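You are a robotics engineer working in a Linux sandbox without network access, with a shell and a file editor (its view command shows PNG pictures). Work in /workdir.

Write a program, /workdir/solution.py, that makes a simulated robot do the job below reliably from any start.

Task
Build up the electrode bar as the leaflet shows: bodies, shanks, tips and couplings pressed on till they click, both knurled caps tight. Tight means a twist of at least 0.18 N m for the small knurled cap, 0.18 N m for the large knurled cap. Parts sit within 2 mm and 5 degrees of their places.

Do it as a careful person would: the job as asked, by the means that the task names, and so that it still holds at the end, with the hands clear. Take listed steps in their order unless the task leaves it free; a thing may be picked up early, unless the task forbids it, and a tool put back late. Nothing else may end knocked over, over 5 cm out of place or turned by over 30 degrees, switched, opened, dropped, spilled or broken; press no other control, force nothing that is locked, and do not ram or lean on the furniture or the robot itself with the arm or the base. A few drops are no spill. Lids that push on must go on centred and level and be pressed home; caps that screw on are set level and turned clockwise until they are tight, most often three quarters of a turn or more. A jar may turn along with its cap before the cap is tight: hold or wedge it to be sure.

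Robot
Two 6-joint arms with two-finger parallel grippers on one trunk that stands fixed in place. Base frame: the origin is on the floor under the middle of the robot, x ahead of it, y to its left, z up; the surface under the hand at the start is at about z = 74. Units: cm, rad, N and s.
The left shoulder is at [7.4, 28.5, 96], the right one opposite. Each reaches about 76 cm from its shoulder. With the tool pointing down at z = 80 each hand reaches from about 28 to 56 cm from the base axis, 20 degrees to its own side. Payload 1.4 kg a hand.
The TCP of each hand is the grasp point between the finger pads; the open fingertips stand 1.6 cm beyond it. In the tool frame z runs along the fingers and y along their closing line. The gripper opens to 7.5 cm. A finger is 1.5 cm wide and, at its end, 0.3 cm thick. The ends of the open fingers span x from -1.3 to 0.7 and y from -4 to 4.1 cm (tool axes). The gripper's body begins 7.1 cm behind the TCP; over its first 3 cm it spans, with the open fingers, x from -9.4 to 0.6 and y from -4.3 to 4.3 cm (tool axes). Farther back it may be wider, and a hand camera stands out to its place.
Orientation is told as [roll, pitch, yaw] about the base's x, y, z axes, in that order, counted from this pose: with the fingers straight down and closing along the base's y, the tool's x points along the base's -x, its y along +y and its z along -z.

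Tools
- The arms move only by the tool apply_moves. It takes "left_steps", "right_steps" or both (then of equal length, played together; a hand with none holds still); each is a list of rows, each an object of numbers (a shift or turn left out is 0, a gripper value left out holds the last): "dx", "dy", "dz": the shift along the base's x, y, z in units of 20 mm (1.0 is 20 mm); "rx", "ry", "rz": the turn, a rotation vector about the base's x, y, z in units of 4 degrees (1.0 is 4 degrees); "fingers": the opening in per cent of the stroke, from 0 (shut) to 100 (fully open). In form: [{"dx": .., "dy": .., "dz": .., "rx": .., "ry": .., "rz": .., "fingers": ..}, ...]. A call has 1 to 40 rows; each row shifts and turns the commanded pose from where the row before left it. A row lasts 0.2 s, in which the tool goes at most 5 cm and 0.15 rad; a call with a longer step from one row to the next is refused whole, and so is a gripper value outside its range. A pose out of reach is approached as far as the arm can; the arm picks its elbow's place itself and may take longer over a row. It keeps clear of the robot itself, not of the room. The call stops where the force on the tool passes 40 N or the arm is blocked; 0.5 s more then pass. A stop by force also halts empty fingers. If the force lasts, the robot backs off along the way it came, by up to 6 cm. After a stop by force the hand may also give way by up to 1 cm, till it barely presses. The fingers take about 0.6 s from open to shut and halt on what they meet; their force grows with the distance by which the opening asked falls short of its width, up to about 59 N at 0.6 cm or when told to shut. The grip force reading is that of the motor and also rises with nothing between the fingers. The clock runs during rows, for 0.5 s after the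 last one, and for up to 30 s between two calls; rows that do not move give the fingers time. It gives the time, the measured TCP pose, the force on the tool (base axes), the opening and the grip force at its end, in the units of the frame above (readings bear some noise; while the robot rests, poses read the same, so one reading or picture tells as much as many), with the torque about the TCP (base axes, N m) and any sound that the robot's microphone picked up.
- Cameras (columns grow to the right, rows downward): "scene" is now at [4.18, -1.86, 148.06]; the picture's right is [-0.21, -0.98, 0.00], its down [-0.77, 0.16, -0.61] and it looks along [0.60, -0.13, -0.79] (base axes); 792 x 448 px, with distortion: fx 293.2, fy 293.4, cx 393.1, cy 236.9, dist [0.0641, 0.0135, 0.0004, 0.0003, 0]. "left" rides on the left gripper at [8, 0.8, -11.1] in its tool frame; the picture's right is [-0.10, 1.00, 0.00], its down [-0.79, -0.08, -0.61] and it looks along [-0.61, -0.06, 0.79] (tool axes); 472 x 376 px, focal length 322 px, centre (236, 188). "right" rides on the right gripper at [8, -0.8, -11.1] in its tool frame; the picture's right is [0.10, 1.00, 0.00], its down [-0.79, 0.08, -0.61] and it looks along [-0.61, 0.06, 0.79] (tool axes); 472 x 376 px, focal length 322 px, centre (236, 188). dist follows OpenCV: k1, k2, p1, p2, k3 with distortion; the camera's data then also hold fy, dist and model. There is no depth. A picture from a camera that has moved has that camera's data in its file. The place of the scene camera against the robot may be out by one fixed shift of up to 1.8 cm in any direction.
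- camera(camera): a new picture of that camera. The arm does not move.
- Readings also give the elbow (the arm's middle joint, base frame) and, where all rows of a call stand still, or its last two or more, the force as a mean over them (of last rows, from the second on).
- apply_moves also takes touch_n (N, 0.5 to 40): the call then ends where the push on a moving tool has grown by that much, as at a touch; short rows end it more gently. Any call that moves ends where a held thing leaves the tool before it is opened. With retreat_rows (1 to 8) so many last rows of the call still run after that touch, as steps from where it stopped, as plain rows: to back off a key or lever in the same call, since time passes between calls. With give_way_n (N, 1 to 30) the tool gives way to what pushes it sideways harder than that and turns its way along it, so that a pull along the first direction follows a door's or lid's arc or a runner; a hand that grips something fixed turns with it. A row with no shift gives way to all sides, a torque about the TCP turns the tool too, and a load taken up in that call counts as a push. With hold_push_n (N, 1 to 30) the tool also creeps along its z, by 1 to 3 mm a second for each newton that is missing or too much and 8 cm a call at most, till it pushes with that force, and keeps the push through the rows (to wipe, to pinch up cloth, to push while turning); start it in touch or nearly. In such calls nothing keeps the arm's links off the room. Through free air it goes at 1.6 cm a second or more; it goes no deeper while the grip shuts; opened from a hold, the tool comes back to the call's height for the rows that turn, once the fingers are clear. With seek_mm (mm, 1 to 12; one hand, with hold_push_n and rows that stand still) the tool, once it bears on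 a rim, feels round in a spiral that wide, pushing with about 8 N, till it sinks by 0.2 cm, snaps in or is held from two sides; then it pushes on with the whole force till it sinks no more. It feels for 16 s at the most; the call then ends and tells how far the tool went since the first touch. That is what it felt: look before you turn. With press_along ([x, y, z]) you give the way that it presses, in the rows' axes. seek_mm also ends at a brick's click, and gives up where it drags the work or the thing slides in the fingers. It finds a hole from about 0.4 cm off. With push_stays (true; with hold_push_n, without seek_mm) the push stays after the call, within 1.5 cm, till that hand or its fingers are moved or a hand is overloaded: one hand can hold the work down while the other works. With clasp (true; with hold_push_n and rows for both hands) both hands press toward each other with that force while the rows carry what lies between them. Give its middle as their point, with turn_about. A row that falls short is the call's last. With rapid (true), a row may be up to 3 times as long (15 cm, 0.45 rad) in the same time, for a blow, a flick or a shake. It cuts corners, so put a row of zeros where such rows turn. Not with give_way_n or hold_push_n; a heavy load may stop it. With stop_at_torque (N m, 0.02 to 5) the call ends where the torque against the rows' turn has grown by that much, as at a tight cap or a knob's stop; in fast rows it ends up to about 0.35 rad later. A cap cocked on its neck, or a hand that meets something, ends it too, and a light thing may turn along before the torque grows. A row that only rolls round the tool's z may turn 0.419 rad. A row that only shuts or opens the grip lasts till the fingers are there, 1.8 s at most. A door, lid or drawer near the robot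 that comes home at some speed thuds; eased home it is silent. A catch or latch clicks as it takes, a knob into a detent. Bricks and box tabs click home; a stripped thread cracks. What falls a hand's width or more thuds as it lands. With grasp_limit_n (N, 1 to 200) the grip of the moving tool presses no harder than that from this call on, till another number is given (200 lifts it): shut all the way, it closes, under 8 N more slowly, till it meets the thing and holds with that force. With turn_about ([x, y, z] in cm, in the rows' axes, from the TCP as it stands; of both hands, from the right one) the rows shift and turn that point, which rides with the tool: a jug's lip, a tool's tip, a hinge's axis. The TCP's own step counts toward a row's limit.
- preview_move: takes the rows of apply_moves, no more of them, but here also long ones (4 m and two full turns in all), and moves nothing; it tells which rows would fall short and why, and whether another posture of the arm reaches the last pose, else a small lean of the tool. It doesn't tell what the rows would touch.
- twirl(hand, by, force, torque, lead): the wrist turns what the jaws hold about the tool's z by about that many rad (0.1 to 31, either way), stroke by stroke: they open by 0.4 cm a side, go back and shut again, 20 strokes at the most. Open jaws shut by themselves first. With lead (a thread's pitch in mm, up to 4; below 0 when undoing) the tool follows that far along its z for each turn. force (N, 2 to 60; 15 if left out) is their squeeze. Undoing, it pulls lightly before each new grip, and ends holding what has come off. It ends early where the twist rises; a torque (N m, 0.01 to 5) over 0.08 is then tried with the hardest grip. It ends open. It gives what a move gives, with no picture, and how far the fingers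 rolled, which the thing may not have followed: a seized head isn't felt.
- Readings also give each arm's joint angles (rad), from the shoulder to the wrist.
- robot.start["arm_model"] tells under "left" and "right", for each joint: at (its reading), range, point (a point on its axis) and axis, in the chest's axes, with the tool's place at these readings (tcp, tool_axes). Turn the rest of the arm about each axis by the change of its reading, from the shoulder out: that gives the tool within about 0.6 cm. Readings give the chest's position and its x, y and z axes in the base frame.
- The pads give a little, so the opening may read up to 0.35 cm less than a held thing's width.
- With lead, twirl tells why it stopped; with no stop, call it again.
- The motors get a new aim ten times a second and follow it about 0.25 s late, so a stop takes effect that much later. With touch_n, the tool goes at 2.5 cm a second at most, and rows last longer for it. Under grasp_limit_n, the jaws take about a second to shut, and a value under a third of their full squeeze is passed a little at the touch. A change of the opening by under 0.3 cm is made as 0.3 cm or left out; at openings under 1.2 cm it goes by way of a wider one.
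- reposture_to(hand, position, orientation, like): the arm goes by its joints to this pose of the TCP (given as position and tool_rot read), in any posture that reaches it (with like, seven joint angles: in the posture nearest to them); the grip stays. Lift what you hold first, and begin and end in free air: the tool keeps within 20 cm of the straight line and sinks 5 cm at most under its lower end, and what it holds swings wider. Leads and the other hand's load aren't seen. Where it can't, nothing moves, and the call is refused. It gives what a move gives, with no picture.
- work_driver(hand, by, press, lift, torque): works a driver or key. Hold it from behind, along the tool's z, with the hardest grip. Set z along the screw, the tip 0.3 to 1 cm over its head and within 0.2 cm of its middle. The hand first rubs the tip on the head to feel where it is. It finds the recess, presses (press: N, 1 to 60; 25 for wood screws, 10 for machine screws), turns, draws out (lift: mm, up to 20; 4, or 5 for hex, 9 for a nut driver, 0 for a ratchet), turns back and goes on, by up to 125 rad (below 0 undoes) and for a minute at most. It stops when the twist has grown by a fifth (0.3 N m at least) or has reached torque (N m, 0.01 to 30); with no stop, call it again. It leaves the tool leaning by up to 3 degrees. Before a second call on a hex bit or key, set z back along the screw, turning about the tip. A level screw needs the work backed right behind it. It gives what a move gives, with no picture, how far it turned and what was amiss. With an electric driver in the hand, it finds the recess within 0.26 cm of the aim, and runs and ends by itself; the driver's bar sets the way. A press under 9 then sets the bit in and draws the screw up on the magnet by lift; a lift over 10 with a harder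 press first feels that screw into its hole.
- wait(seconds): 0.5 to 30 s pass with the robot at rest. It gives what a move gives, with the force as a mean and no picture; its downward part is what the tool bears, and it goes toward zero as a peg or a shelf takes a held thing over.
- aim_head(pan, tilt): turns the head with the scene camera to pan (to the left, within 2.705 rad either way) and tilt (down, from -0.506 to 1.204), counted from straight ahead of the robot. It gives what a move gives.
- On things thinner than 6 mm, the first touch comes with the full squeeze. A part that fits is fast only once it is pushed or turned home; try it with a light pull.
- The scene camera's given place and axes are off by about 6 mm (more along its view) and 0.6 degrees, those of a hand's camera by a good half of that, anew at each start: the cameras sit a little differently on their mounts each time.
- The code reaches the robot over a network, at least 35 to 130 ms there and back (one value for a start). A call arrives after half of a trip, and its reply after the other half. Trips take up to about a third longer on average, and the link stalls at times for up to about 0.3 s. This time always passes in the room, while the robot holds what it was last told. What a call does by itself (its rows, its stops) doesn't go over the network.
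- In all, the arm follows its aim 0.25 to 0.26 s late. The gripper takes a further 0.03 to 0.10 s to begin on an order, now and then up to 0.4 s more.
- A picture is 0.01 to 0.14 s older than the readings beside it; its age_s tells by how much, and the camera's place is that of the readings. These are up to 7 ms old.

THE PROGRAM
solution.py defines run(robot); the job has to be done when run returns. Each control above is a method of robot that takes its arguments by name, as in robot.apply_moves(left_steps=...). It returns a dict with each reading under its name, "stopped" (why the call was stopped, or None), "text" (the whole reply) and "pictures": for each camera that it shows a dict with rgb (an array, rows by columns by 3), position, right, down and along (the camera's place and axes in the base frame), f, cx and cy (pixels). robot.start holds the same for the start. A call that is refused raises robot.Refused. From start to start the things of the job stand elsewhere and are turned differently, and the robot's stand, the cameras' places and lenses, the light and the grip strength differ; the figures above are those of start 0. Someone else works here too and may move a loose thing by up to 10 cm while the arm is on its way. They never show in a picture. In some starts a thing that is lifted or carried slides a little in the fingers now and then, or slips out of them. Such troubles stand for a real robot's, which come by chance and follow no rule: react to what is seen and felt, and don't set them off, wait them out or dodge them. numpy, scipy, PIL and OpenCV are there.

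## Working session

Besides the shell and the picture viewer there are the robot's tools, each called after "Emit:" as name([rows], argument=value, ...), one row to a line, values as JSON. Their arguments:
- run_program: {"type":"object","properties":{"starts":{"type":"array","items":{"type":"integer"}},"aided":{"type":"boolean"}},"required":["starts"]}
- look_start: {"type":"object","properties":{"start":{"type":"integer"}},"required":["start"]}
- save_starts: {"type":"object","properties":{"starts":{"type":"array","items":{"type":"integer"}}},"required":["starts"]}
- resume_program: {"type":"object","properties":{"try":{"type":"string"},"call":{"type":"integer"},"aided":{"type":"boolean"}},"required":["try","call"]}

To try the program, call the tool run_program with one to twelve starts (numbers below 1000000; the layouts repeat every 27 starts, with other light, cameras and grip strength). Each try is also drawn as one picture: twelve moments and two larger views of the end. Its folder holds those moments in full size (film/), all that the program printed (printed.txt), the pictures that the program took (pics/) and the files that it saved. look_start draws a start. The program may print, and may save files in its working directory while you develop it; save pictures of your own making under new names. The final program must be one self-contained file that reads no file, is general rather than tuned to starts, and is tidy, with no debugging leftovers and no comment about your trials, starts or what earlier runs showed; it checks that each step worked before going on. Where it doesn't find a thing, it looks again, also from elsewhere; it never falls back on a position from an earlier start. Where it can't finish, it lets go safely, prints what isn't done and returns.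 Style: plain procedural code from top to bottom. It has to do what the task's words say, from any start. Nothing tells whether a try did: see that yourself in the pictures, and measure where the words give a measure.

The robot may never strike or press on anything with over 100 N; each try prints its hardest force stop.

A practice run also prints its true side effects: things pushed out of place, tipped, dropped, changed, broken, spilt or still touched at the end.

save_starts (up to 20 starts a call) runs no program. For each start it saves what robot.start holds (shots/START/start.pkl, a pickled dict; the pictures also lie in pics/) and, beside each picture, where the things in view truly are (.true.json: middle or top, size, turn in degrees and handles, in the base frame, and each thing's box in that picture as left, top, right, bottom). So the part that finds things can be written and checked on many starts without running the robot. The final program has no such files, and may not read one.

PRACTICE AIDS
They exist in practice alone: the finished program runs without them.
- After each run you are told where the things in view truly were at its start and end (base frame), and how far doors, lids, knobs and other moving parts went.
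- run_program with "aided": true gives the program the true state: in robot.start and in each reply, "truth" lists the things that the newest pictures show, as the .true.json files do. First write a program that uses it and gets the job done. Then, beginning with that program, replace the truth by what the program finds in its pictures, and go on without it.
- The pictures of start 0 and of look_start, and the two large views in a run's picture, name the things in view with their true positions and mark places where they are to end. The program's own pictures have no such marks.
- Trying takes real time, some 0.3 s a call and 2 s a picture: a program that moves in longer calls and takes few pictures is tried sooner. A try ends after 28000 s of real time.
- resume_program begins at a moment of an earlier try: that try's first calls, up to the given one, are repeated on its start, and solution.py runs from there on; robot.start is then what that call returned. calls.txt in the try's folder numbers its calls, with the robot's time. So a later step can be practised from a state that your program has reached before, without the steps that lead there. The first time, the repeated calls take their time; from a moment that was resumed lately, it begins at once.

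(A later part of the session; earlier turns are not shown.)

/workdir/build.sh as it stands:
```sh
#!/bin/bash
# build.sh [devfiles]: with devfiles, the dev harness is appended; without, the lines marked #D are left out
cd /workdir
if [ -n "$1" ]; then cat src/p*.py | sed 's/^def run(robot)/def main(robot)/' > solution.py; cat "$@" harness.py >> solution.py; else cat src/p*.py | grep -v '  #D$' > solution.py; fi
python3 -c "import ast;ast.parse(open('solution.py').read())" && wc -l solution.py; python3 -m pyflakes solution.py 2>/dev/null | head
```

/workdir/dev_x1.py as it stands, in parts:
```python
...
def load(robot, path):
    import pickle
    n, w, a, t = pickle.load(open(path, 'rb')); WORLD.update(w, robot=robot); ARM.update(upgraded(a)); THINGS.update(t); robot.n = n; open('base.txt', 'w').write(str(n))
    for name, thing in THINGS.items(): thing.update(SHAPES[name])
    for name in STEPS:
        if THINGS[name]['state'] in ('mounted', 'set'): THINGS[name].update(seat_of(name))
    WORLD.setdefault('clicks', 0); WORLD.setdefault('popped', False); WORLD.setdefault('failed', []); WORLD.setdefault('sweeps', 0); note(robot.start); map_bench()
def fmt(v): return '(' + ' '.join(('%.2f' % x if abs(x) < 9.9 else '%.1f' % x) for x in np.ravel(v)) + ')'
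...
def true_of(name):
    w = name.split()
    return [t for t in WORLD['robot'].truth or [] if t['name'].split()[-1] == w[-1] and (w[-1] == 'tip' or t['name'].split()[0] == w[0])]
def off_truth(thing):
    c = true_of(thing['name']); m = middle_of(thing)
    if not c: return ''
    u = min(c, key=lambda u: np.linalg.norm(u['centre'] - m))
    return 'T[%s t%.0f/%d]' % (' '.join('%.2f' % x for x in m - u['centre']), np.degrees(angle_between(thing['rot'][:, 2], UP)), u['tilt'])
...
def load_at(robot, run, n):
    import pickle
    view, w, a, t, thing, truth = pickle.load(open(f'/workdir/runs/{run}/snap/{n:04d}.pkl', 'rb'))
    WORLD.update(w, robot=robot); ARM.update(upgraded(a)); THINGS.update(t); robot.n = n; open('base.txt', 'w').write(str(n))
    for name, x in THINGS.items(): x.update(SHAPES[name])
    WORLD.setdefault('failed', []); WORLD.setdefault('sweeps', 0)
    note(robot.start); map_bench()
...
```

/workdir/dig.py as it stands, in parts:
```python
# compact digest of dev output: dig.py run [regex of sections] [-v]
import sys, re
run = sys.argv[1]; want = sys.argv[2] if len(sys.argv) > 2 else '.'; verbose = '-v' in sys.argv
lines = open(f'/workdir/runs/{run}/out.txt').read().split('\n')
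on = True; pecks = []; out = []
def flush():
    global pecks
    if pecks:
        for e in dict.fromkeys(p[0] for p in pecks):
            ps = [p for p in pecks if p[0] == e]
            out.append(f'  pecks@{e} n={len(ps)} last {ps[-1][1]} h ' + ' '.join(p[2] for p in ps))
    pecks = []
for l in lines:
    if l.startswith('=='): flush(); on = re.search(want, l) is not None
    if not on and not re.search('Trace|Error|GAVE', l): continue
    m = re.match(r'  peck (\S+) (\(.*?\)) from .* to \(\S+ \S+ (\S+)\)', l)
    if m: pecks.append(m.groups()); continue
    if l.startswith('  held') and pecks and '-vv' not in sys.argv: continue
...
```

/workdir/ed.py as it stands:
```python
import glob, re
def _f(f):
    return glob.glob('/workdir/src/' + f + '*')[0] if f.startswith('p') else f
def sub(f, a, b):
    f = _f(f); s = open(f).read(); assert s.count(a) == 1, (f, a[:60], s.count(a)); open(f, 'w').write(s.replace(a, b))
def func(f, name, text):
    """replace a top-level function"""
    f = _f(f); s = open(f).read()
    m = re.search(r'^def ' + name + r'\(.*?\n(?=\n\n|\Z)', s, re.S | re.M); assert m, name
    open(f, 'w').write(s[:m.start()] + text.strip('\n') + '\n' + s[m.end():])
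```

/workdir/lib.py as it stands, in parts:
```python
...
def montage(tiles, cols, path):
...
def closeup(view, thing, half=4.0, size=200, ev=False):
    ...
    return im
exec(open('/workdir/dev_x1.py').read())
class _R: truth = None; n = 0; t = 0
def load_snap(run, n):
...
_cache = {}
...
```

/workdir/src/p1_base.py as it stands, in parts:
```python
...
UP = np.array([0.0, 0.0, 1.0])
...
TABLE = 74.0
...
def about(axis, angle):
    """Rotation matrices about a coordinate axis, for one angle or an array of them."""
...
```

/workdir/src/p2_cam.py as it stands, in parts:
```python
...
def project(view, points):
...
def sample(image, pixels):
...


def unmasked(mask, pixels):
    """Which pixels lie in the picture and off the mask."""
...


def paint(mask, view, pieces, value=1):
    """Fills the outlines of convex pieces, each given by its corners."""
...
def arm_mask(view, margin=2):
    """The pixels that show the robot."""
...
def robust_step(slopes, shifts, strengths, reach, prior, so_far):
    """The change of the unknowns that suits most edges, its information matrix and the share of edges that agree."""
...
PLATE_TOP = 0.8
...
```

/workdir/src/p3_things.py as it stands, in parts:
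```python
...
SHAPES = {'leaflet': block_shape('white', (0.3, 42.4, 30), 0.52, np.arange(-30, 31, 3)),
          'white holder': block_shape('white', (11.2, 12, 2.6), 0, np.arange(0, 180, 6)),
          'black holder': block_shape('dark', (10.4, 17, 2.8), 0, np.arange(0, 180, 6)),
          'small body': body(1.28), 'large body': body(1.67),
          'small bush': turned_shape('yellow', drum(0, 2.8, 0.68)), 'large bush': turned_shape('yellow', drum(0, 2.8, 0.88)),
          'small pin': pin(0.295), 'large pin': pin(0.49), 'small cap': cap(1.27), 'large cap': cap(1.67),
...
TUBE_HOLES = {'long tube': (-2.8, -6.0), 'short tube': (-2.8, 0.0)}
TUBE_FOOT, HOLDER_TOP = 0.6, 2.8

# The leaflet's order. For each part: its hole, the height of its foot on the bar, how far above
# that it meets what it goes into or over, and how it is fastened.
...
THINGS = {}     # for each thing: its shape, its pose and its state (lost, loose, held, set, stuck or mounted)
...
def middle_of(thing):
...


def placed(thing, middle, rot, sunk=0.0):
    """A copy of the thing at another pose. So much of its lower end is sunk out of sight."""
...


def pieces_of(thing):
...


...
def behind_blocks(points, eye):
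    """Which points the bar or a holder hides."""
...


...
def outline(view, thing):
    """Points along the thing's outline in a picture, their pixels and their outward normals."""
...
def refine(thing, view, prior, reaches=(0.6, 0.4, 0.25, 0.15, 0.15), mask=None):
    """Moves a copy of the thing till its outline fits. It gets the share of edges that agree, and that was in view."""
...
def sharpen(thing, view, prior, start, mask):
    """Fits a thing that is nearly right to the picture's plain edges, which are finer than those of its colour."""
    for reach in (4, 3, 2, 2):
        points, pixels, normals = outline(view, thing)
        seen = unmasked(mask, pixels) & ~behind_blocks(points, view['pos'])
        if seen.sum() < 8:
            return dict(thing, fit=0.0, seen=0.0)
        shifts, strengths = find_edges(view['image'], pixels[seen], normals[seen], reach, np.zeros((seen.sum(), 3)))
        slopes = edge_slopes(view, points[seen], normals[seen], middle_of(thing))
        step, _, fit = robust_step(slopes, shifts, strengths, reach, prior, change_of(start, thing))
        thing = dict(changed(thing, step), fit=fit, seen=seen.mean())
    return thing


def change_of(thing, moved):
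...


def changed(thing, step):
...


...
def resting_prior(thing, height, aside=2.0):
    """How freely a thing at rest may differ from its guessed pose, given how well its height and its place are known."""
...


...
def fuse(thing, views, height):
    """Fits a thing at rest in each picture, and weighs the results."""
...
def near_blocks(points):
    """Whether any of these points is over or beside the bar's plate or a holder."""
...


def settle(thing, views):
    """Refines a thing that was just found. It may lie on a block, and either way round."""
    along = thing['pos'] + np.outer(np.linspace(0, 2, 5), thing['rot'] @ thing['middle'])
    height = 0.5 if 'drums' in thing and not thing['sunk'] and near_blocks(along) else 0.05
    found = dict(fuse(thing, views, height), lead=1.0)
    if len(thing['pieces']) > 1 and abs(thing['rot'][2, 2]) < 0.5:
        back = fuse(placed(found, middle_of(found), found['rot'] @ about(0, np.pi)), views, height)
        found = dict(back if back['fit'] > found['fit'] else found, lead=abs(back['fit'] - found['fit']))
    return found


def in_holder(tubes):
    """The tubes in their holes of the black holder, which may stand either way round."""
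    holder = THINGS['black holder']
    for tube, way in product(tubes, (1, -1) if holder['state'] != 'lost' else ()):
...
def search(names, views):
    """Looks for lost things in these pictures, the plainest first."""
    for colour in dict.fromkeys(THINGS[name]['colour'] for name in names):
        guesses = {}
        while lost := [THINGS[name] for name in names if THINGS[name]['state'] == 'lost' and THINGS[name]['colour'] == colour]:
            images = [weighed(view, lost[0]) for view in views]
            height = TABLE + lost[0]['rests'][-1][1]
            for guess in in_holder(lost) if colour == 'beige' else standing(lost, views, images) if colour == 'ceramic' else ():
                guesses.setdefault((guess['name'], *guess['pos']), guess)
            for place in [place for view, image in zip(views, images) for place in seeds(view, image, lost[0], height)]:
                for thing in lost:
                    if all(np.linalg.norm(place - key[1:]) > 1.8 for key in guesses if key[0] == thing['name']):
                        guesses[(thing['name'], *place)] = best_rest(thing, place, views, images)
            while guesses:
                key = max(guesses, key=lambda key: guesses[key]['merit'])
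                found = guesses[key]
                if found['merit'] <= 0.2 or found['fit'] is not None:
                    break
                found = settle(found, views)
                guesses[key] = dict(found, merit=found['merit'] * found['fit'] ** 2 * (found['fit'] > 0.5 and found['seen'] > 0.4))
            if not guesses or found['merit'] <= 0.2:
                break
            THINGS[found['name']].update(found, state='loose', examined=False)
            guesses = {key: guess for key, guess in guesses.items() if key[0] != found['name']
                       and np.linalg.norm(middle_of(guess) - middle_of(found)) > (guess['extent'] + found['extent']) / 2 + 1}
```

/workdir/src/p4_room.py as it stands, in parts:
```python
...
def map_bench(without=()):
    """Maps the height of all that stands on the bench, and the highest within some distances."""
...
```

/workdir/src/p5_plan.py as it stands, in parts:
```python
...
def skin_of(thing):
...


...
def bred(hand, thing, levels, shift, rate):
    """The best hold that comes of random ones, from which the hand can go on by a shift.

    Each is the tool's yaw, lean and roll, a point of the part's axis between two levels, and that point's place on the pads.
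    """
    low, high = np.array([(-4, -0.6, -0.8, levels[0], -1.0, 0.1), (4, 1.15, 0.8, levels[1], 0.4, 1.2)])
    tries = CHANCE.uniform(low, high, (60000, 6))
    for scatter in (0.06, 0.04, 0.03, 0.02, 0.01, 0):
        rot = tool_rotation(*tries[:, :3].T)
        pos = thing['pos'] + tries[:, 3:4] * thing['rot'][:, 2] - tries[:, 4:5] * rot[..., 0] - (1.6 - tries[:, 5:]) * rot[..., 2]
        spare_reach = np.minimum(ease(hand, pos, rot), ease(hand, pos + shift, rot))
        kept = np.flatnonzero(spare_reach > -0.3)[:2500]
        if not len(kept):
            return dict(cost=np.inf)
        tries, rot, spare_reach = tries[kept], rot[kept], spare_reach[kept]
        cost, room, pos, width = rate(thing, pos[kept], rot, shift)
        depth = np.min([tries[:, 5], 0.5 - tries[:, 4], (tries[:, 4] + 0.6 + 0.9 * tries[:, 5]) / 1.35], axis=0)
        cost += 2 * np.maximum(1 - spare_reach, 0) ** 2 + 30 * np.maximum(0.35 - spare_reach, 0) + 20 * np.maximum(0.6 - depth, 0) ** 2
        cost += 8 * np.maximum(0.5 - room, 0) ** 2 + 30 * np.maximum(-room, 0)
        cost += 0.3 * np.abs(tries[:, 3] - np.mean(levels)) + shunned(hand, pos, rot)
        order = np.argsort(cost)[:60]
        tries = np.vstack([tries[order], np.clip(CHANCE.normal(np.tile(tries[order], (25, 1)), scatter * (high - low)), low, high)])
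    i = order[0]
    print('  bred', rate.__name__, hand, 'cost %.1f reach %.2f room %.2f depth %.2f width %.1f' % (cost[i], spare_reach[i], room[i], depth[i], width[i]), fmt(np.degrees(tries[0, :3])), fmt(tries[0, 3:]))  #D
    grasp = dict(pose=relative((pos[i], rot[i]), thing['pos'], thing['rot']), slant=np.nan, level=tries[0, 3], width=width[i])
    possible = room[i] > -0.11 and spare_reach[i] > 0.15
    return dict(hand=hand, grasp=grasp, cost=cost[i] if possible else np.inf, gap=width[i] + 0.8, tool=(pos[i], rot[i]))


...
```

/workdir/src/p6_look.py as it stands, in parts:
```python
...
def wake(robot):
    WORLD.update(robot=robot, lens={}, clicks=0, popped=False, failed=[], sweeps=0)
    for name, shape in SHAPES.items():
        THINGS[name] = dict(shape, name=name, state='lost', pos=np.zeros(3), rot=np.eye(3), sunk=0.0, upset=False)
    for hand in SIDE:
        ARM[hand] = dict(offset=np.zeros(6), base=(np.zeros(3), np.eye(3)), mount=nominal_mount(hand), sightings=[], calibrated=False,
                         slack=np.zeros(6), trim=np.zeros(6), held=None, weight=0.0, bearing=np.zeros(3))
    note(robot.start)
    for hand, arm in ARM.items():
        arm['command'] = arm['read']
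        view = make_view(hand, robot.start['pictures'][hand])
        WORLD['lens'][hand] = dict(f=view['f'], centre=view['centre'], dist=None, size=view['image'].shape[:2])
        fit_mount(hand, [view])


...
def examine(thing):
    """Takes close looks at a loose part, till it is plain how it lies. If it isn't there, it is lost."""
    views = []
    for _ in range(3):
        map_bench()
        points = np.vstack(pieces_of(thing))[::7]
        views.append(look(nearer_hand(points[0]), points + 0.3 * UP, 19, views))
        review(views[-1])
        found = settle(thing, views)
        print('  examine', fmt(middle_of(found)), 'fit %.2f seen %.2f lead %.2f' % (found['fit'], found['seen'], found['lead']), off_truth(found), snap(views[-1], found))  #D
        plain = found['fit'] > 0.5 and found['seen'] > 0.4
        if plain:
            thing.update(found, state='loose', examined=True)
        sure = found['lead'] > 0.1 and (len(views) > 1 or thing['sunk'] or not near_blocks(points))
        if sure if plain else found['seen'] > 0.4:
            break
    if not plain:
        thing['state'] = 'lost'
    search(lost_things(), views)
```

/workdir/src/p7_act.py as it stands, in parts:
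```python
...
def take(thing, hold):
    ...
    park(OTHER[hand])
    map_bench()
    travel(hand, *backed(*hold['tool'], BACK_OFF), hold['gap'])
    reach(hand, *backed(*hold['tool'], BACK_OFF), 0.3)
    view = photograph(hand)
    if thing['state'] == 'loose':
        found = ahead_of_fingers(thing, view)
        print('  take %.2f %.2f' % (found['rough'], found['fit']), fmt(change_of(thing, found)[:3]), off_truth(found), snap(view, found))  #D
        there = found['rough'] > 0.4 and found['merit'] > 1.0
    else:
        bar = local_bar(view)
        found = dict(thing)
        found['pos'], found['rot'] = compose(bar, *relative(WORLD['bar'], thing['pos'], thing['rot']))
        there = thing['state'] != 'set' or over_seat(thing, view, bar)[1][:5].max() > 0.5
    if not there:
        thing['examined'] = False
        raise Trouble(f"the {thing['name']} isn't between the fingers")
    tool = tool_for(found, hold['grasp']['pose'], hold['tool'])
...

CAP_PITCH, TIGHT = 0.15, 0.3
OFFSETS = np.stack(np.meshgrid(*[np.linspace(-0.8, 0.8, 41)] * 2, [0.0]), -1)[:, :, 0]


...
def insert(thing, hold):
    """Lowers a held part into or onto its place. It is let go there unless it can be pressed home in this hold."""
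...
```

View /workdir/tmp/m.png

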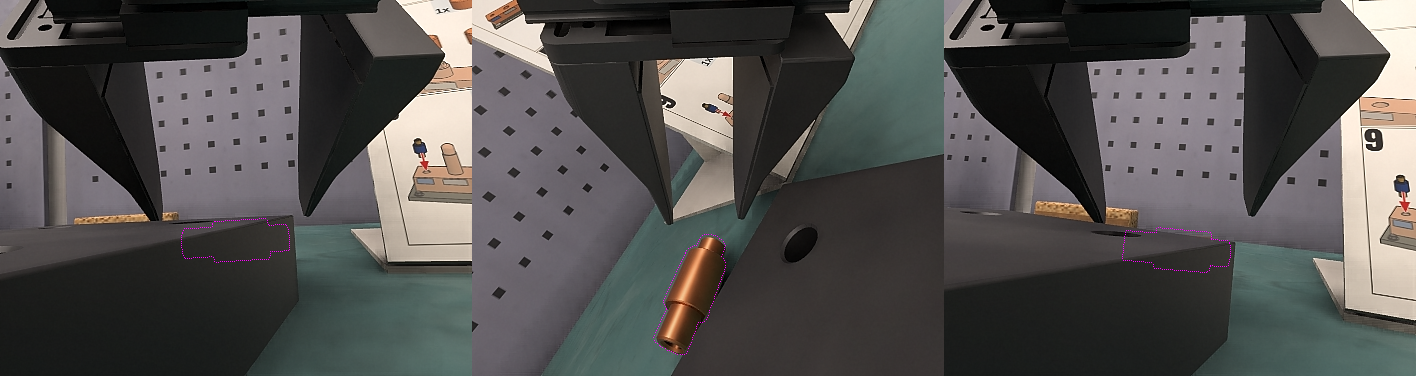

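```bash
cd /workdir && python3 - <<'E'
from ed import *
sub('p7','''        there = found['rough'] > 0.4 and found['merit'] > 1.0
''','''        hidden = behind_blocks(skin_of(thing), view['pos']).mean() > 0.5
        found, there = (thing, True) if hidden else (found, found['rough'] > 0.4 and found['merit'] > 1.0)
''')
sub('p5','''        cost += 2 * np.maximum(1 - spare_reach, 0) ** 2 + 30 * np.maximum(0.35 - spare_reach, 0) + 20 * np.maximum(0.6 - depth, 0) ** 2
''','''        depth += 0.25 * (width > thing['length'])
        cost += 2 * np.maximum(1 - spare_reach, 0) ** 2 + 30 * np.maximum(0.35 - spare_reach, 0) + 20 * np.maximum(0.6 - depth, 0) ** 2
''')
E
python3 dig.py 033_start14 "small pin" | cut -c1-190 | head -60
```

```text
left 4 (-0.14 -0.02 0.08 2.13 -1.58 -3.26) (0.98 0.21 -0.20) (7.62 0.66 -10.5)
right 4 (-0.15 0.36 0.13 0.69 0.80 0.37) (0.33 0.12 0.25) (7.89 -0.90 -10.8)
bar (53.1 -11.0 74.0) (0.00 0.00 0.07) lost []
== small pin t 417.7
  examine (50.0 -17.5 76.3) fit 0.19 seen 1.00 lead 1.00 T[0.15 0.23 -0.64 t0/0] #271
  examine (26.4 -56.3 76.1) fit 0.06 seen 1.00 lead 1.00 T[-23.37 -38.58 -0.82 t0/0] #274
  examine (41.0 -32.6 76.1) fit 0.00 seen 0.00 lead 1.00 T[-8.76 -14.87 -0.81 t0/0] #286
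  examine (41.0 -32.6 76.1) fit 0.00 seen 0.62 lead 1.00 T[-8.76 -14.87 -0.81 t0/0] #289
  review lost small pin T[10.02 63.10 -2.34 t79/0] #293
  examine (59.8 45.4 74.6) fit 0.00 seen 1.00 lead 0.00 T[10.02 63.10 -2.34 t79/0] #293
  examine (71.1 -13.6 74.6) fit 0.00 seen 1.00 lead 0.00 T[21.33 4.07 -2.34 t101/0] #329
  review lost small pin T[-5.66 63.24 -2.34 t101/0] #342
  examine (44.1 45.5 74.6) fit 0.00 seen 1.00 lead 0.00 T[-5.66 63.24 -2.34 t101/0] #342
  examine (62.4 28.9 74.6) fit 0.53 seen 0.50 lead 0.10 T[12.65 46.55 -2.34 t79/0] #351
  shifting left reach 1.07 room -0.02 grip 0.33 skew 77 width 4.1 (23.7 24.5 -0.34) (3.33 -0.41 0.33)
  plan 10.6 l snan l3.3 c10.6 yaw24 -> l s0 l4.0 cinf yaw0 
  TROUBLE the fingers didn't close on the small pin 361
  examine (64.2 26.8 74.6) fit 0.40 seen 0.12 lead 0.40 T[14.39 44.48 -2.32 t101/0] #370
  examine (64.2 26.8 74.6) fit 0.57 seen 0.12 lead 0.00 T[14.39 44.48 -2.32 t101/0] #373
  review lost small pin T[14.39 44.48 -2.32 t79/0] #376
  examine (64.2 26.8 74.6) fit 0.57 seen 0.25 lead 0.29 T[14.39 44.48 -2.32 t79/0] #376
  review lost small pin T[0.14 39.76 -2.33 t79/0] #379
  examine (49.5 22.0 74.6) fit 0.69 seen 0.45 lead 0.05 T[-0.25 39.67 -2.33 t101/0] #379
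  review lost small pin T[-0.25 39.67 -2.33 t101/0] #382
  examine (49.5 22.0 74.6) fit 0.54 seen 0.46 lead 0.00 T[-0.27 39.66 -2.33 t79/0] #382
  examine (49.5 22.0 74.6) fit 0.47 seen 0.78 lead 0.01 T[-0.27 39.66 -2.33 t79/0] #385
  examine (51.5 5.36 74.1) fit 0.35 seen 1.00 lead 0.00 T[1.73 23.06 -2.75 t82/0] #388
  examine (47.0 -5.97 74.6) fit 0.15 seen 0.63 lead 0.10 T[-2.78 11.73 -2.34 t101/0] #395
  examine (47.6 20.6 77.0) fit 0.07 seen 0.79 lead 1.00 T[-2.18 38.33 0.06 t0/0] #399
  review lost small pin T[9.63 -47.99 -2.34 t79/0] #403
  examine (59.4 -65.7 74.6) fit 0.00 seen 1.00 lead 0.00 T[9.63 -47.99 -2.34 t79/0] #403
  examine (70.7 -33.9 74.6) fit 0.00 seen 1.00 lead 0.00 T[20.86 -16.15 -2.34 t101/0] #415
  examine (72.3 -13.0 74.6) fit 0.62 seen 0.17 lead 0.12 T[22.45 4.65 -2.34 t79/0] #421
  examine (72.6 -13.0 74.6) fit 0.58 seen 0.29 lead 0.10 T[22.78 4.71 -2.34 t101/0] #424
  examine (72.6 -13.0 74.6) fit 0.46 seen 1.00 lead 0.01 T[22.78 4.71 -2.34 t101/0] #427
  review lost small pin T[2.90 64.12 -2.34 t101/0] #431
  examine (52.7 46.4 74.6) fit 0.00 seen 1.00 lead 0.00 T[2.90 64.12 -2.34 t101/0] #431
  examine (65.3 29.6 76.1) fit 0.17 seen 0.62 lead 1.00 T[15.52 47.32 -0.82 t0/0] #443
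  examine (51.8 6.32 74.6) fit 0.19 seen 1.00 lead 0.06 T[1.96 24.02 -2.34 t102/0] #446
  examine (63.0 -70.0 74.6) fit 0.00 seen 1.00 lead 0.00 T[13.17 -52.32 -2.34 t79/0] #450
  review lost small pin T[29.77 -20.24 -2.34 t101/0] #462
  examine (79.6 -37.9 74.6) fit 0.00 seen 1.00 lead 0.00 T[29.77 -20.24 -2.34 t101/0] #462
  examine (50.1 -17.5 76.4) fit 0.64 seen 0.94 lead 1.00 T[0.35 0.18 -0.55 t0/0] #506
  examine (49.9 -17.8 76.7) fit 0.58 seen 0.96 lead 1.00 T[0.12 -0.07 -0.16 t0/0] #509
  plan 4.7 r s55 l3.0 c2.8 yaw-1 -> r s55 l3.0 c1.9 yaw0 
  no sighting
  pecks@1.6 n=5 last (-0.04 -0.12) h 1.55 1.71 1.55 1.68 0.68
  in (0.16 0.10 0.10) F (-1.30 0.20 3.90)
  left T[-0.01 -0.02 -0.02 t0/0]
  check (0.70 0.91 0.78 0.59 0.65 0.60 0.55 0.52) 1.00 (0.00 0.02 0.06) T[-0.01 -0.02 -0.02 t0/0] #550
```

```bash
cd /workdir && cat > tmp/pin14.py <<'E'
import sys; sys.path.insert(0,'/workdir')
from lib import *
tiles=[]
for n in (271,506,509):
    v,t=load_snap('033_start14',n); t0=THINGS['small pin']; map_bench()
    print(n,'believed',fmt(middle_of(t0)),fmt(t0['rot'][:,2]))
    for z in (0,0.4,0.8):
        g=dict(t0,pos=np.r_[t0['pos'][:2],TABLE+z],rot=np.eye(3)); f=settle(g,[v]); print('   ',z,fmt(middle_of(f)),'%.2f %.2f'%(f['fit'],f['seen']),off_truth(f))
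    tiles+= [closeup(v,f,4,220),closeup(v,f,4,220,True)]
montage(tiles,6,'tmp/m.png')
E
python3 tmp/pin14.py
```

```text
271 believed (50.0 -17.5 76.3) (-0.00 0.00 1.00)
    0 (50.0 -17.5 76.1) 0.20 1.00 T[0.15 0.23 -0.82 t0/0]
    0.4 (50.0 -17.5 76.5) 0.20 1.00 T[0.15 0.23 -0.42 t0/0]
    0.8 (50.0 -17.5 76.9) 0.34 1.00 T[0.15 0.23 -0.02 t0/0]
506 believed (49.9 -17.5 76.3) (-0.00 0.00 1.00)
    0 (50.3 -17.4 76.1) 0.60 0.90 T[0.47 0.33 -0.80 t0/0]
    0.4 (50.1 -17.6 76.5) 0.62 0.94 T[0.30 0.13 -0.41 t0/0]
    0.8 (49.9 -17.8 76.9) 0.68 1.00 T[0.12 -0.05 -0.02 t0/0]
509 believed (50.1 -17.5 76.4) (-0.00 0.00 1.00)
    0 (50.1 -17.5 76.1) 0.31 0.96 T[0.35 0.18 -0.82 t0/0]
    0.4 (50.1 -17.9 76.5) 0.61 0.97 T[0.27 -0.22 -0.41 t0/0]
    0.8 (49.9 -17.8 76.9) 0.73 1.00 T[0.05 -0.07 -0.01 t0/0]
```

View /workdir/tmp/m.png

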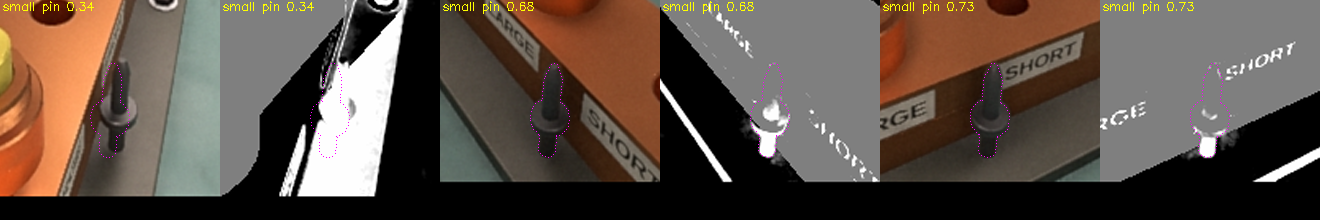

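```bash
cd /workdir && sed -n '/^def project/,/^def hand_pieces/p' src/p2_cam.py; sed -n '/^def find_edges/,/^def fit_mount/p' src/p2_cam.py | head -90
```

```text
def project(view, points):
    local = (points - view['pos']) @ view['rot']
    flat = local[..., :2] / np.maximum(local[..., 2:], 0.5)
    if view['dist'] is not None:
        r2 = np.minimum((flat ** 2).sum(-1, keepdims=True), 4)
        flat = flat * (1 + view['dist'][0] * r2 + view['dist'][1] * r2 ** 2)
    return flat * view['f'] + view['centre']


def at_height(view, pixels, height):
    """The points at this height that the pixels show."""
    bent = flat = (np.asarray(pixels, float) - view['centre']) / view['f']
    for _ in range(0 if view['dist'] is None else 6):
        r2 = (flat ** 2).sum(-1, keepdims=True)
        flat = bent / (1 + view['dist'][0] * r2 + view['dist'][1] * r2 ** 2)
    rays = np.concatenate([flat, np.ones(flat.shape[:-1] + (1,))], -1) @ view['rot'].T
    return view['pos'] + rays * ((height - view['pos'][2]) / np.minimum(rays[..., 2:], -0.02))


def sample(image, pixels):
    grid = pixels.reshape(len(pixels), -1, 2).astype(np.float32)
    values = cv2.remap(image, grid[..., 0], grid[..., 1], cv2.INTER_LINEAR, borderMode=cv2.BORDER_REPLICATE)
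    return values.reshape(pixels.shape[:-1] + image.shape[2:])


def unmasked(mask, pixels):
    """Which pixels lie in the picture and off the mask."""
    inside = ((pixels > 2) & (pixels < np.array(mask.shape[::-1]) - 3)).all(-1)
    index = np.rint(pixels * inside[..., None]).astype(int)
    return inside & (mask[index[..., 1], index[..., 0]] == 0)


def paint(mask, view, pieces, value=1):
    """Fills the outlines of convex pieces, each given by its corners."""
    for piece in pieces:
        piece = piece[(piece - view['pos']) @ view['rot'][:, 2] > 1]
        if len(piece) > 2:
            corners = np.rint(np.clip(project(view, piece), -3000, 3000) * 8).astype(np.int32)
            cv2.fillConvexPoly(mask, cv2.convexHull(corners), value, shift=3)
    return mask


def grown(mask, pixels):
    return cv2.dilate(mask, cv2.getStructuringElement(cv2.MORPH_ELLIPSE, (2 * pixels + 1,) * 2))


def framed(mask):
    """The mask with a border, in which things are cut off."""
    return np.pad(mask[14:-14, 14:-14], 14, constant_values=1)


def box_corners(low, high):
    return np.array([[x, y, z] for x in (low[0], high[0]) for y in (low[1], high[1]) for z in (low[2], high[2])], float)


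def hand_pieces(gap, with_camera):
def find_edges(image, pixels, normals, reach, polarity):
    """How far along each normal the best edge lies, and its strength. The colour must change by the polarity."""
    offsets = np.arange(-reach - 1, reach + 1.01, 0.5)
    line = pixels[:, None] + offsets[:, None] * normals[:, None]
    aside = (normals[:, ::-1] * [1, -1])[:, None]
    profile = (sample(image, line) + sample(image, line + aside) + sample(image, line - aside)) / 3
    change, offsets = profile[:, 2:] - profile[:, :-2], offsets[1:-1]
    size = np.linalg.norm(change, axis=2) * ((change * polarity[:, None]).sum(2) >= 0)
    peaks = np.zeros_like(size)
    peaks[:, 1:-1] = size[:, 1:-1] * (size[:, 1:-1] >= size[:, 2:]) * (size[:, 1:-1] > size[:, :-2])
    best = np.argmax(np.minimum(peaks, 25) * np.exp(-(offsets / reach) ** 2), 1).clip(1, len(offsets) - 2)
    a, b, c = (size[np.arange(len(best)), best + i] for i in (-1, 0, 1))
    return offsets[best] + 0.25 * np.clip((a - c) / np.minimum(a - 2 * b + c, -1e-3), -1, 1), peaks[np.arange(len(best)), best]


def edge_slopes(view, points, normals, pivot):
    """How far edge points move along their normals as they are shifted, or turned about the pivot."""
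    local = (points - view['pos']) @ view['rot']
    depth = local[:, 2:]
    slope = np.hstack([normals, -(normals * local[:, :2]).sum(1, keepdims=True) / depth]) * view['f'] / depth @ view['rot'].T
    return np.hstack([slope, np.cross(points - pivot, slope)])


def robust_step(slopes, shifts, strengths, reach, prior, so_far):
    """The change of the unknowns that suits most edges, its information matrix and the share of edges that agree."""
    step = np.zeros(slopes.shape[1])
    trust = np.minimum(strengths / 12, 1) * (strengths > 3)
    for scale in np.maximum(np.array([0.5, 0.3, 0.15, 0.15]) * reach, 0.5):
        weights = 0.2 * trust / (1 + ((shifts - slopes @ step) / scale) ** 2) ** 2 / scale ** 2
        information = slopes.T @ (slopes * weights[:, None])
        step = np.linalg.solve(information + prior, slopes.T @ (weights * shifts) - prior @ so_far)
    return step, information, np.mean((np.abs(shifts - slopes @ step) < 0.9) & (strengths > 3))


def spread(*sigmas):
    return np.diag(1 / np.array(sigmas, float) ** 2)


def fit_mount(hand, views):
```

```bash
cd /workdir && python3 - <<'E'
from ed import *
func('p2','paint','''def paint(mask, view, pieces, value=1):
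    """Fills the outlines of convex pieces, each given by its corners. What lies behind the camera is cut off."""
    for piece in pieces:
        depth = (piece - view['pos']) @ view['rot'][:, 2] - 2
        front, back = np.nonzero(np.outer(depth > 0, depth <= 0))
        cuts = piece[front] + (piece[back] - piece[front]) * (depth[front] / (depth[front] - depth[back]))[:, None]
        if (depth > 0).any():
            corners = np.rint(8 * project(view, np.vstack([piece[depth > 0], cuts]))).astype(np.int32)
            cv2.fillConvexPoly(mask, cv2.convexHull(corners), value, shift=3)
    return mask
''')
sub('p3','''        step, _, fit = robust_step(slopes, shifts, strengths, reach, prior, change_of(start, thing))
        thing = dict(changed(thing, step), fit=fit, seen=seen.mean())
    return thing
''','''        step, information, fit = robust_step(slopes, shifts, strengths, reach, prior, change_of(start, thing))
        thing = dict(changed(thing, step), fit=fit, seen=seen.mean(), information=information)
    return thing


def by_edges(thing, view, prior):
    """Fits a thing that is of its background's colour: it is shifted to where most of its outline lies on plain edges."""
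    points, pixels, normals = outline(view, thing)
    mask, shifts = arm_mask(view), OFFSETS[::2, ::2].reshape(-1, 1, 3)
    seen = unmasked(mask, pixels) & ~behind_blocks(points, view['pos'])
    if seen.sum() < 8:
        return dict(thing, fit=0.0, seen=0.0)
    moved = project(view, points[seen] + shifts)
    change = np.linalg.norm(sample(view['image'], moved + normals[seen]) - sample(view['image'], moved - normals[seen]), axis=-1)
    best = np.argmax(np.minimum(change / 15, 1).mean(1) - 0.2 * (shifts ** 2).sum((1, 2)))
    return sharpen(dict(thing, pos=thing['pos'] + shifts[best, 0]), view, prior, thing, mask)
''')
sub('p7','''OFFSETS = np.stack(np.meshgrid(*[np.linspace(-0.8, 0.8, 41)] * 2, [0.0]), -1)[:, :, 0]
''','')
sub('p3','''TUBE_FOOT, HOLDER_TOP = 0.6, 2.8
''','''TUBE_FOOT, HOLDER_TOP = 0.6, 2.8
OFFSETS = np.stack(np.meshgrid(*[np.linspace(-0.8, 0.8, 41)] * 2, [0.0]), -1)[:, :, 0]
''')
E
cat > tmp/pin2.py <<'E'
import sys,re; sys.path.insert(0,'/workdir')
from lib import *
for run in sys.argv[1:]:
    sec=None
    for l in open(f'runs/{run}/out.txt'):
        if l.startswith('=='): sec=l
        m=re.match(r'  (examine|take) .*#(\d+)',l)
        if m and 'pin' in sec:
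            v,t=load_snap(run,int(m.group(2))); t0=THINGS[t['name']]
            near=near_blocks(t0['pos'][None]); tr=true_of(t0['name']); real=tr and np.linalg.norm((tr[0]['centre']-middle_of(t0))[:2])<1.2
            if real and not near and run[-1]!='4': continue
            s=''
            for z in ((0,0.8,1.0) if near and t0['rot'][2,2]>.8 else (t0['pos'][2]-TABLE,)):
                g=dict(t0,pos=np.r_[t0['pos'][:2],TABLE+z]); pr=resting_prior(g,0.15)
                a=refine(g,v,pr); b=by_edges(g,v,pr); s+=' | %.1f c%.2f e%.2f s%.1f %s'%(z,a['fit'],b['fit'],b['seen'],off_truth(b)[:18] if real else '')
            print(run[9:],m.group(1)[0],m.group(2),t0['name'][0],'REAL' if real else 'false',s)
    import lib; lib._cache.clear()
E
python3 tmp/pin2.py 033_start14 033_start6 033_start7
```

```text
14 e 271 s REAL  | 0.0 c0.38 e0.78 s1.0 T[0.01 -0.64 -0.80 | 0.8 c0.83 e0.90 s1.0 T[-0.08 -0.06 0.00 | 1.0 c0.83 e0.92 s1.0 T[-0.10 0.08 0.19 
14 e 274 s false  | -0.0 c0.03 e0.11 s1.0 
14 e 286 s false  | 0.0 c0.00 e0.56 s1.0 
14 e 289 s false  | 0.0 c0.36 e0.57 s1.0 
14 e 293 s false  | 0.1 c0.00 e0.00 s1.0 
14 e 329 s false  | 1.0 c0.00 e0.26 s1.0 
14 e 342 s false  | 1.0 c0.00 e0.00 s1.0 
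14 e 351 s false  | 1.0 c0.62 e0.42 s1.0 
14 t 354 s false  | 0.1 c0.67 e0.42 s1.0 
14 e 370 s false  | 0.2 c0.00 e0.43 s1.0 
14 e 373 s false  | 0.2 c0.48 e0.46 s1.0 
14 e 376 s false  | 0.2 c0.00 e0.34 s1.0 
14 e 379 s false  | 0.2 c0.61 e0.73 s0.5 
14 e 382 s false  | 1.0 c0.43 e0.55 s0.5 
14 e 385 s false  | 0.2 c0.43 e0.52 s0.8 
14 e 388 s false  | -0.2 c0.33 e0.36 s1.0 
14 e 395 s false  | 1.0 c0.06 e0.44 s1.0 
14 e 399 s false  | 0.0 c0.14 e0.23 s0.8  | 0.8 c0.07 e0.22 s0.4  | 1.0 c0.05 e0.20 s0.6 
14 e 403 s false  | 0.2 c0.00 e0.00 s1.0 
14 e 415 s false  | 1.0 c0.00 e0.09 s1.0 
14 e 421 s false  | 0.1 c0.50 e0.47 s1.0 
14 e 424 s false  | 0.1 c0.54 e0.51 s1.0 
14 e 427 s false  | 0.1 c0.65 e0.42 s1.0 
14 e 431 s false  | 1.0 c0.00 e0.02 s1.0 
14 e 443 s false  | -0.0 c0.20 e0.45 s1.0 
14 e 446 s false  | 1.0 c0.18 e0.29 s1.0 
14 e 450 s false  | 0.1 c0.00 e0.00 s1.0 
14 e 462 s false  | 1.0 c0.00 e0.06 s1.0 
14 e 506 s REAL  | 0.0 c0.60 e0.67 s0.9 T[0.63 0.50 -0.83  | 0.8 c0.68 e0.73 s1.0 T[0.11 -0.05 -0.01 | 1.0 c0.73 e0.73 s1.0 T[0.02 -0.15 0.18 
14 e 509 s REAL  | 0.0 c0.32 e0.68 s0.9 T[0.49 -0.38 -0.81 | 0.8 c0.73 e0.70 s1.0 T[0.13 -0.13 -0.01 | 1.0 c0.23 e0.71 s1.0 T[-0.03 -0.02 0.20
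14 t 512 s REAL  | 0.0 c0.46 e0.73 s0.9 T[0.87 -0.03 -0.82 | 0.8 c0.86 e0.87 s1.0 T[0.00 -0.08 0.03  | 1.0 c0.88 e0.86 s1.0 T[-0.27 -0.08 0.11
14 e 553 l REAL  | -0.0 c0.94 e0.95 s1.0 T[-0.13 -0.05 -0.0
14 t 556 l REAL  | -0.0 c0.93 e0.92 s1.0 T[-0.16 -0.06 -0.0
6 e 298 s REAL  | 0.0 c0.61 e0.81 s1.0 T[0.69 -0.64 -0.78 | 0.8 c0.74 e0.88 s0.9 T[0.22 -0.13 -0.01 | 1.0 c0.76 e0.84 s0.9 T[0.11 -0.01 0.18 
6 e 301 s REAL  | 0.0 c0.54 e0.76 s1.0 T[0.46 0.52 -0.79  | 0.8 c0.93 e0.96 s1.0 T[0.23 0.05 0.01 t | 1.0 c0.94 e0.92 s1.0 T[0.17 -0.06 0.19 
6 t 304 s REAL  | 0.0 c0.82 e0.82 s0.8 T[0.85 -0.13 -0.81 | 0.8 c0.92 e0.98 s0.8 T[0.19 -0.05 0.01  | 1.0 c0.89 e0.94 s0.8 T[0.07 -0.03 0.20 
7 e 331 s REAL  | 0.0 c0.34 e0.74 s0.7 T[-0.21 0.54 -1.00 | 0.8 c0.84 e0.96 s1.0 T[-0.45 0.04 -0.20 | 1.0 c0.86 e0.93 s1.0 T[-0.50 -0.07 -0.0
7 e 334 s REAL  | 0.0 c0.67 e0.76 s0.7 T[0.12 -0.51 -1.00 | 0.8 c0.84 e0.97 s0.9 T[-0.36 -0.23 -0.2 | 1.0 c0.84 e0.91 s1.0 T[-0.46 -0.16 -0.0
7 t 337 s REAL  | 0.0 c0.35 e0.60 s0.7 T[-0.09 0.03 -1.01 | 0.8 c0.68 e0.95 s1.0 T[-0.25 -0.06 -0.2 | 1.0 c0.62 e0.96 s1.0 T[-0.48 -0.20 -0.0
```

```bash
cd /workdir && python3 - <<'E'
from ed import *
import re
s=open('src/p3_things.py').read()
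s=re.sub(r'\n\ndef by_edges.*?\n(?=\n\n)','',s,flags=re.S); open('src/p3_things.py','w').write(s)
sub('p3','''        step, information, fit = robust_step(slopes, shifts, strengths, reach, prior, change_of(start, thing))
        thing = dict(changed(thing, step), fit=fit, seen=seen.mean(), information=information)
    return thing


def change_of''','''        step, _, fit = robust_step(slopes, shifts, strengths, reach, prior, change_of(start, thing))
        thing = dict(changed(thing, step), fit=fit, seen=seen.mean())
    return thing


def change_of''')
sub('p3','''OFFSETS = np.stack(np.meshgrid(*[np.linspace(-0.8, 0.8, 41)] * 2, [0.0]), -1)[:, :, 0]
''','')
sub('p7','''CAP_PITCH, TIGHT = 0.15, 0.3
''','''CAP_PITCH, TIGHT = 0.15, 0.3
OFFSETS = np.stack(np.meshgrid(*[np.linspace(-0.8, 0.8, 41)] * 2, [0.0]), -1)[:, :, 0]
''')
func('p3','settle','''def settle(thing, views):
    """Refines a thing that was just found. It may stand or lie on a block, and lie either way round."""
    along = thing['pos'] + np.outer(np.linspace(0, 2, 5), thing['rot'] @ thing['middle'])
    guesses, height = [thing], 0.05
    if 'drums' in thing and not thing['sunk'] and near_blocks(along):
        foot = np.vstack(pieces_of(thing))[:, 2].min() - TABLE
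        guesses += [dict(thing, pos=thing['pos'] + (level - foot) * UP) for level in (0, PLATE_TOP) if abs(level - foot) > 0.2]
        height = 0.3
    found = dict(max((fuse(guess, views, height) for guess in guesses), key=lambda guess: guess['fit']), lead=1.0)
    if len(thing['pieces']) > 1 and abs(thing['rot'][2, 2]) < 0.5:
        back = fuse(placed(found, middle_of(found), found['rot'] @ about(0, np.pi)), views, height)
        found = dict(back if back['fit'] > found['fit'] else found, lead=abs(back['fit'] - found['fit']))
    return found
''')
sub('p3','''                found = settle(found, views)
                guesses[key] = dict(found, merit=found['merit'] * found['fit'] ** 2 * (found['fit'] > 0.5 and found['seen'] > 0.4))
''','''                found = settle(found, views)
                misses = sum(np.linalg.norm(place - middle_of(found)) < 2.5 for place in found['misses'])
                merit = found['merit'] * found['fit'] ** 2 * 0.4 ** misses
                guesses[key] = dict(found, merit=merit * (found['fit'] > 0.5 and found['seen'] > 0.4))
''')
sub('p6',"sunk=0.0, upset=False)","sunk=0.0, upset=False, misses=[])")
sub('p6','''    if not plain:
        thing['state'] = 'lost'
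''','''    if not plain:
        thing.update(state='lost', misses=thing['misses'] + [middle_of(thing)])
''')
sub('dev_x1.py',"    for name, thing in THINGS.items(): thing.update(SHAPES[name])\n","    for name, thing in THINGS.items(): thing.update(SHAPES[name]); thing.setdefault('misses', [])\n")
sub('dev_x1.py',"    for name, x in THINGS.items(): x.update(SHAPES[name])\n","    for name, x in THINGS.items(): x.update(SHAPES[name]); x.setdefault('misses', [])\n")
s=open('lib.py').read().replace("x.update(SHAPES[name])","x.update(SHAPES[name]); x.setdefault('misses', [])"); open('lib.py','w').write(s)
E
cat tmp/bench2.py; grep -c by_edges src/*.py | head -3
```

```text
import sys; sys.path.insert(0,'/workdir')
from lib import *
import time, lib
def errs(truth, names):
    out=[]
    for n in names:
        t=THINGS[n]; c=[u for u in truth if short_name(u['name'])==short_name(n)]
        if t['state']=='lost': out.append(f'{n} LOST'); continue
        if not c: continue
        m=middle_of(t); u=min(c,key=lambda u:np.linalg.norm(u['centre']-m)); e=m-u['centre']
        if np.linalg.norm(e)>.7 or t['fit']<.7 or 'pin' in n: out.append(f"{n} {fmt(e)} f{t['fit']:.2f}")
    return '; '.join(out)
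for run in sys.argv[1:]:
    views,truth=survey_views(run); truth=all_truth(run)
    for t in truth:
        if 'holder' in t['name']:
            h=THINGS[short_name(t['name'])]; h['pos']=np.array(t['centre']); h['rot']=about(2,np.radians(t['yaw']))
    for n in STEPS: THINGS[n]['state']='lost'
    t0=time.time(); search(list(STEPS),views); print(run,'%.0fs'%(time.time()-t0),errs(truth,STEPS))
src/p1_base.py:0
src/p2_cam.py:0
src/p3_things.py:0
```

```bash
cd /workdir && python3 tmp/bench2.py 033_start14 033_start6 033_start7 | cut -c1-250; ./build.sh dev_x1.py
```

```text
033_start14 20s small pin (0.06 0.14 -0.43) f0.69; large pin (-0.19 -0.24 -0.04) f0.98; long tube (-0.02 0.14 -0.00) f0.56; short tube (-0.10 0.05 -0.00) f0.64
033_start6 16s small pin (0.26 -0.07 -0.38) f0.65; large pin (-0.16 -0.11 -0.03) f0.98
033_start7 17s small pin (-0.42 -0.07 -0.01) f0.90; large pin (-0.03 -0.01 -0.02) f0.81
2298 solution.py
```

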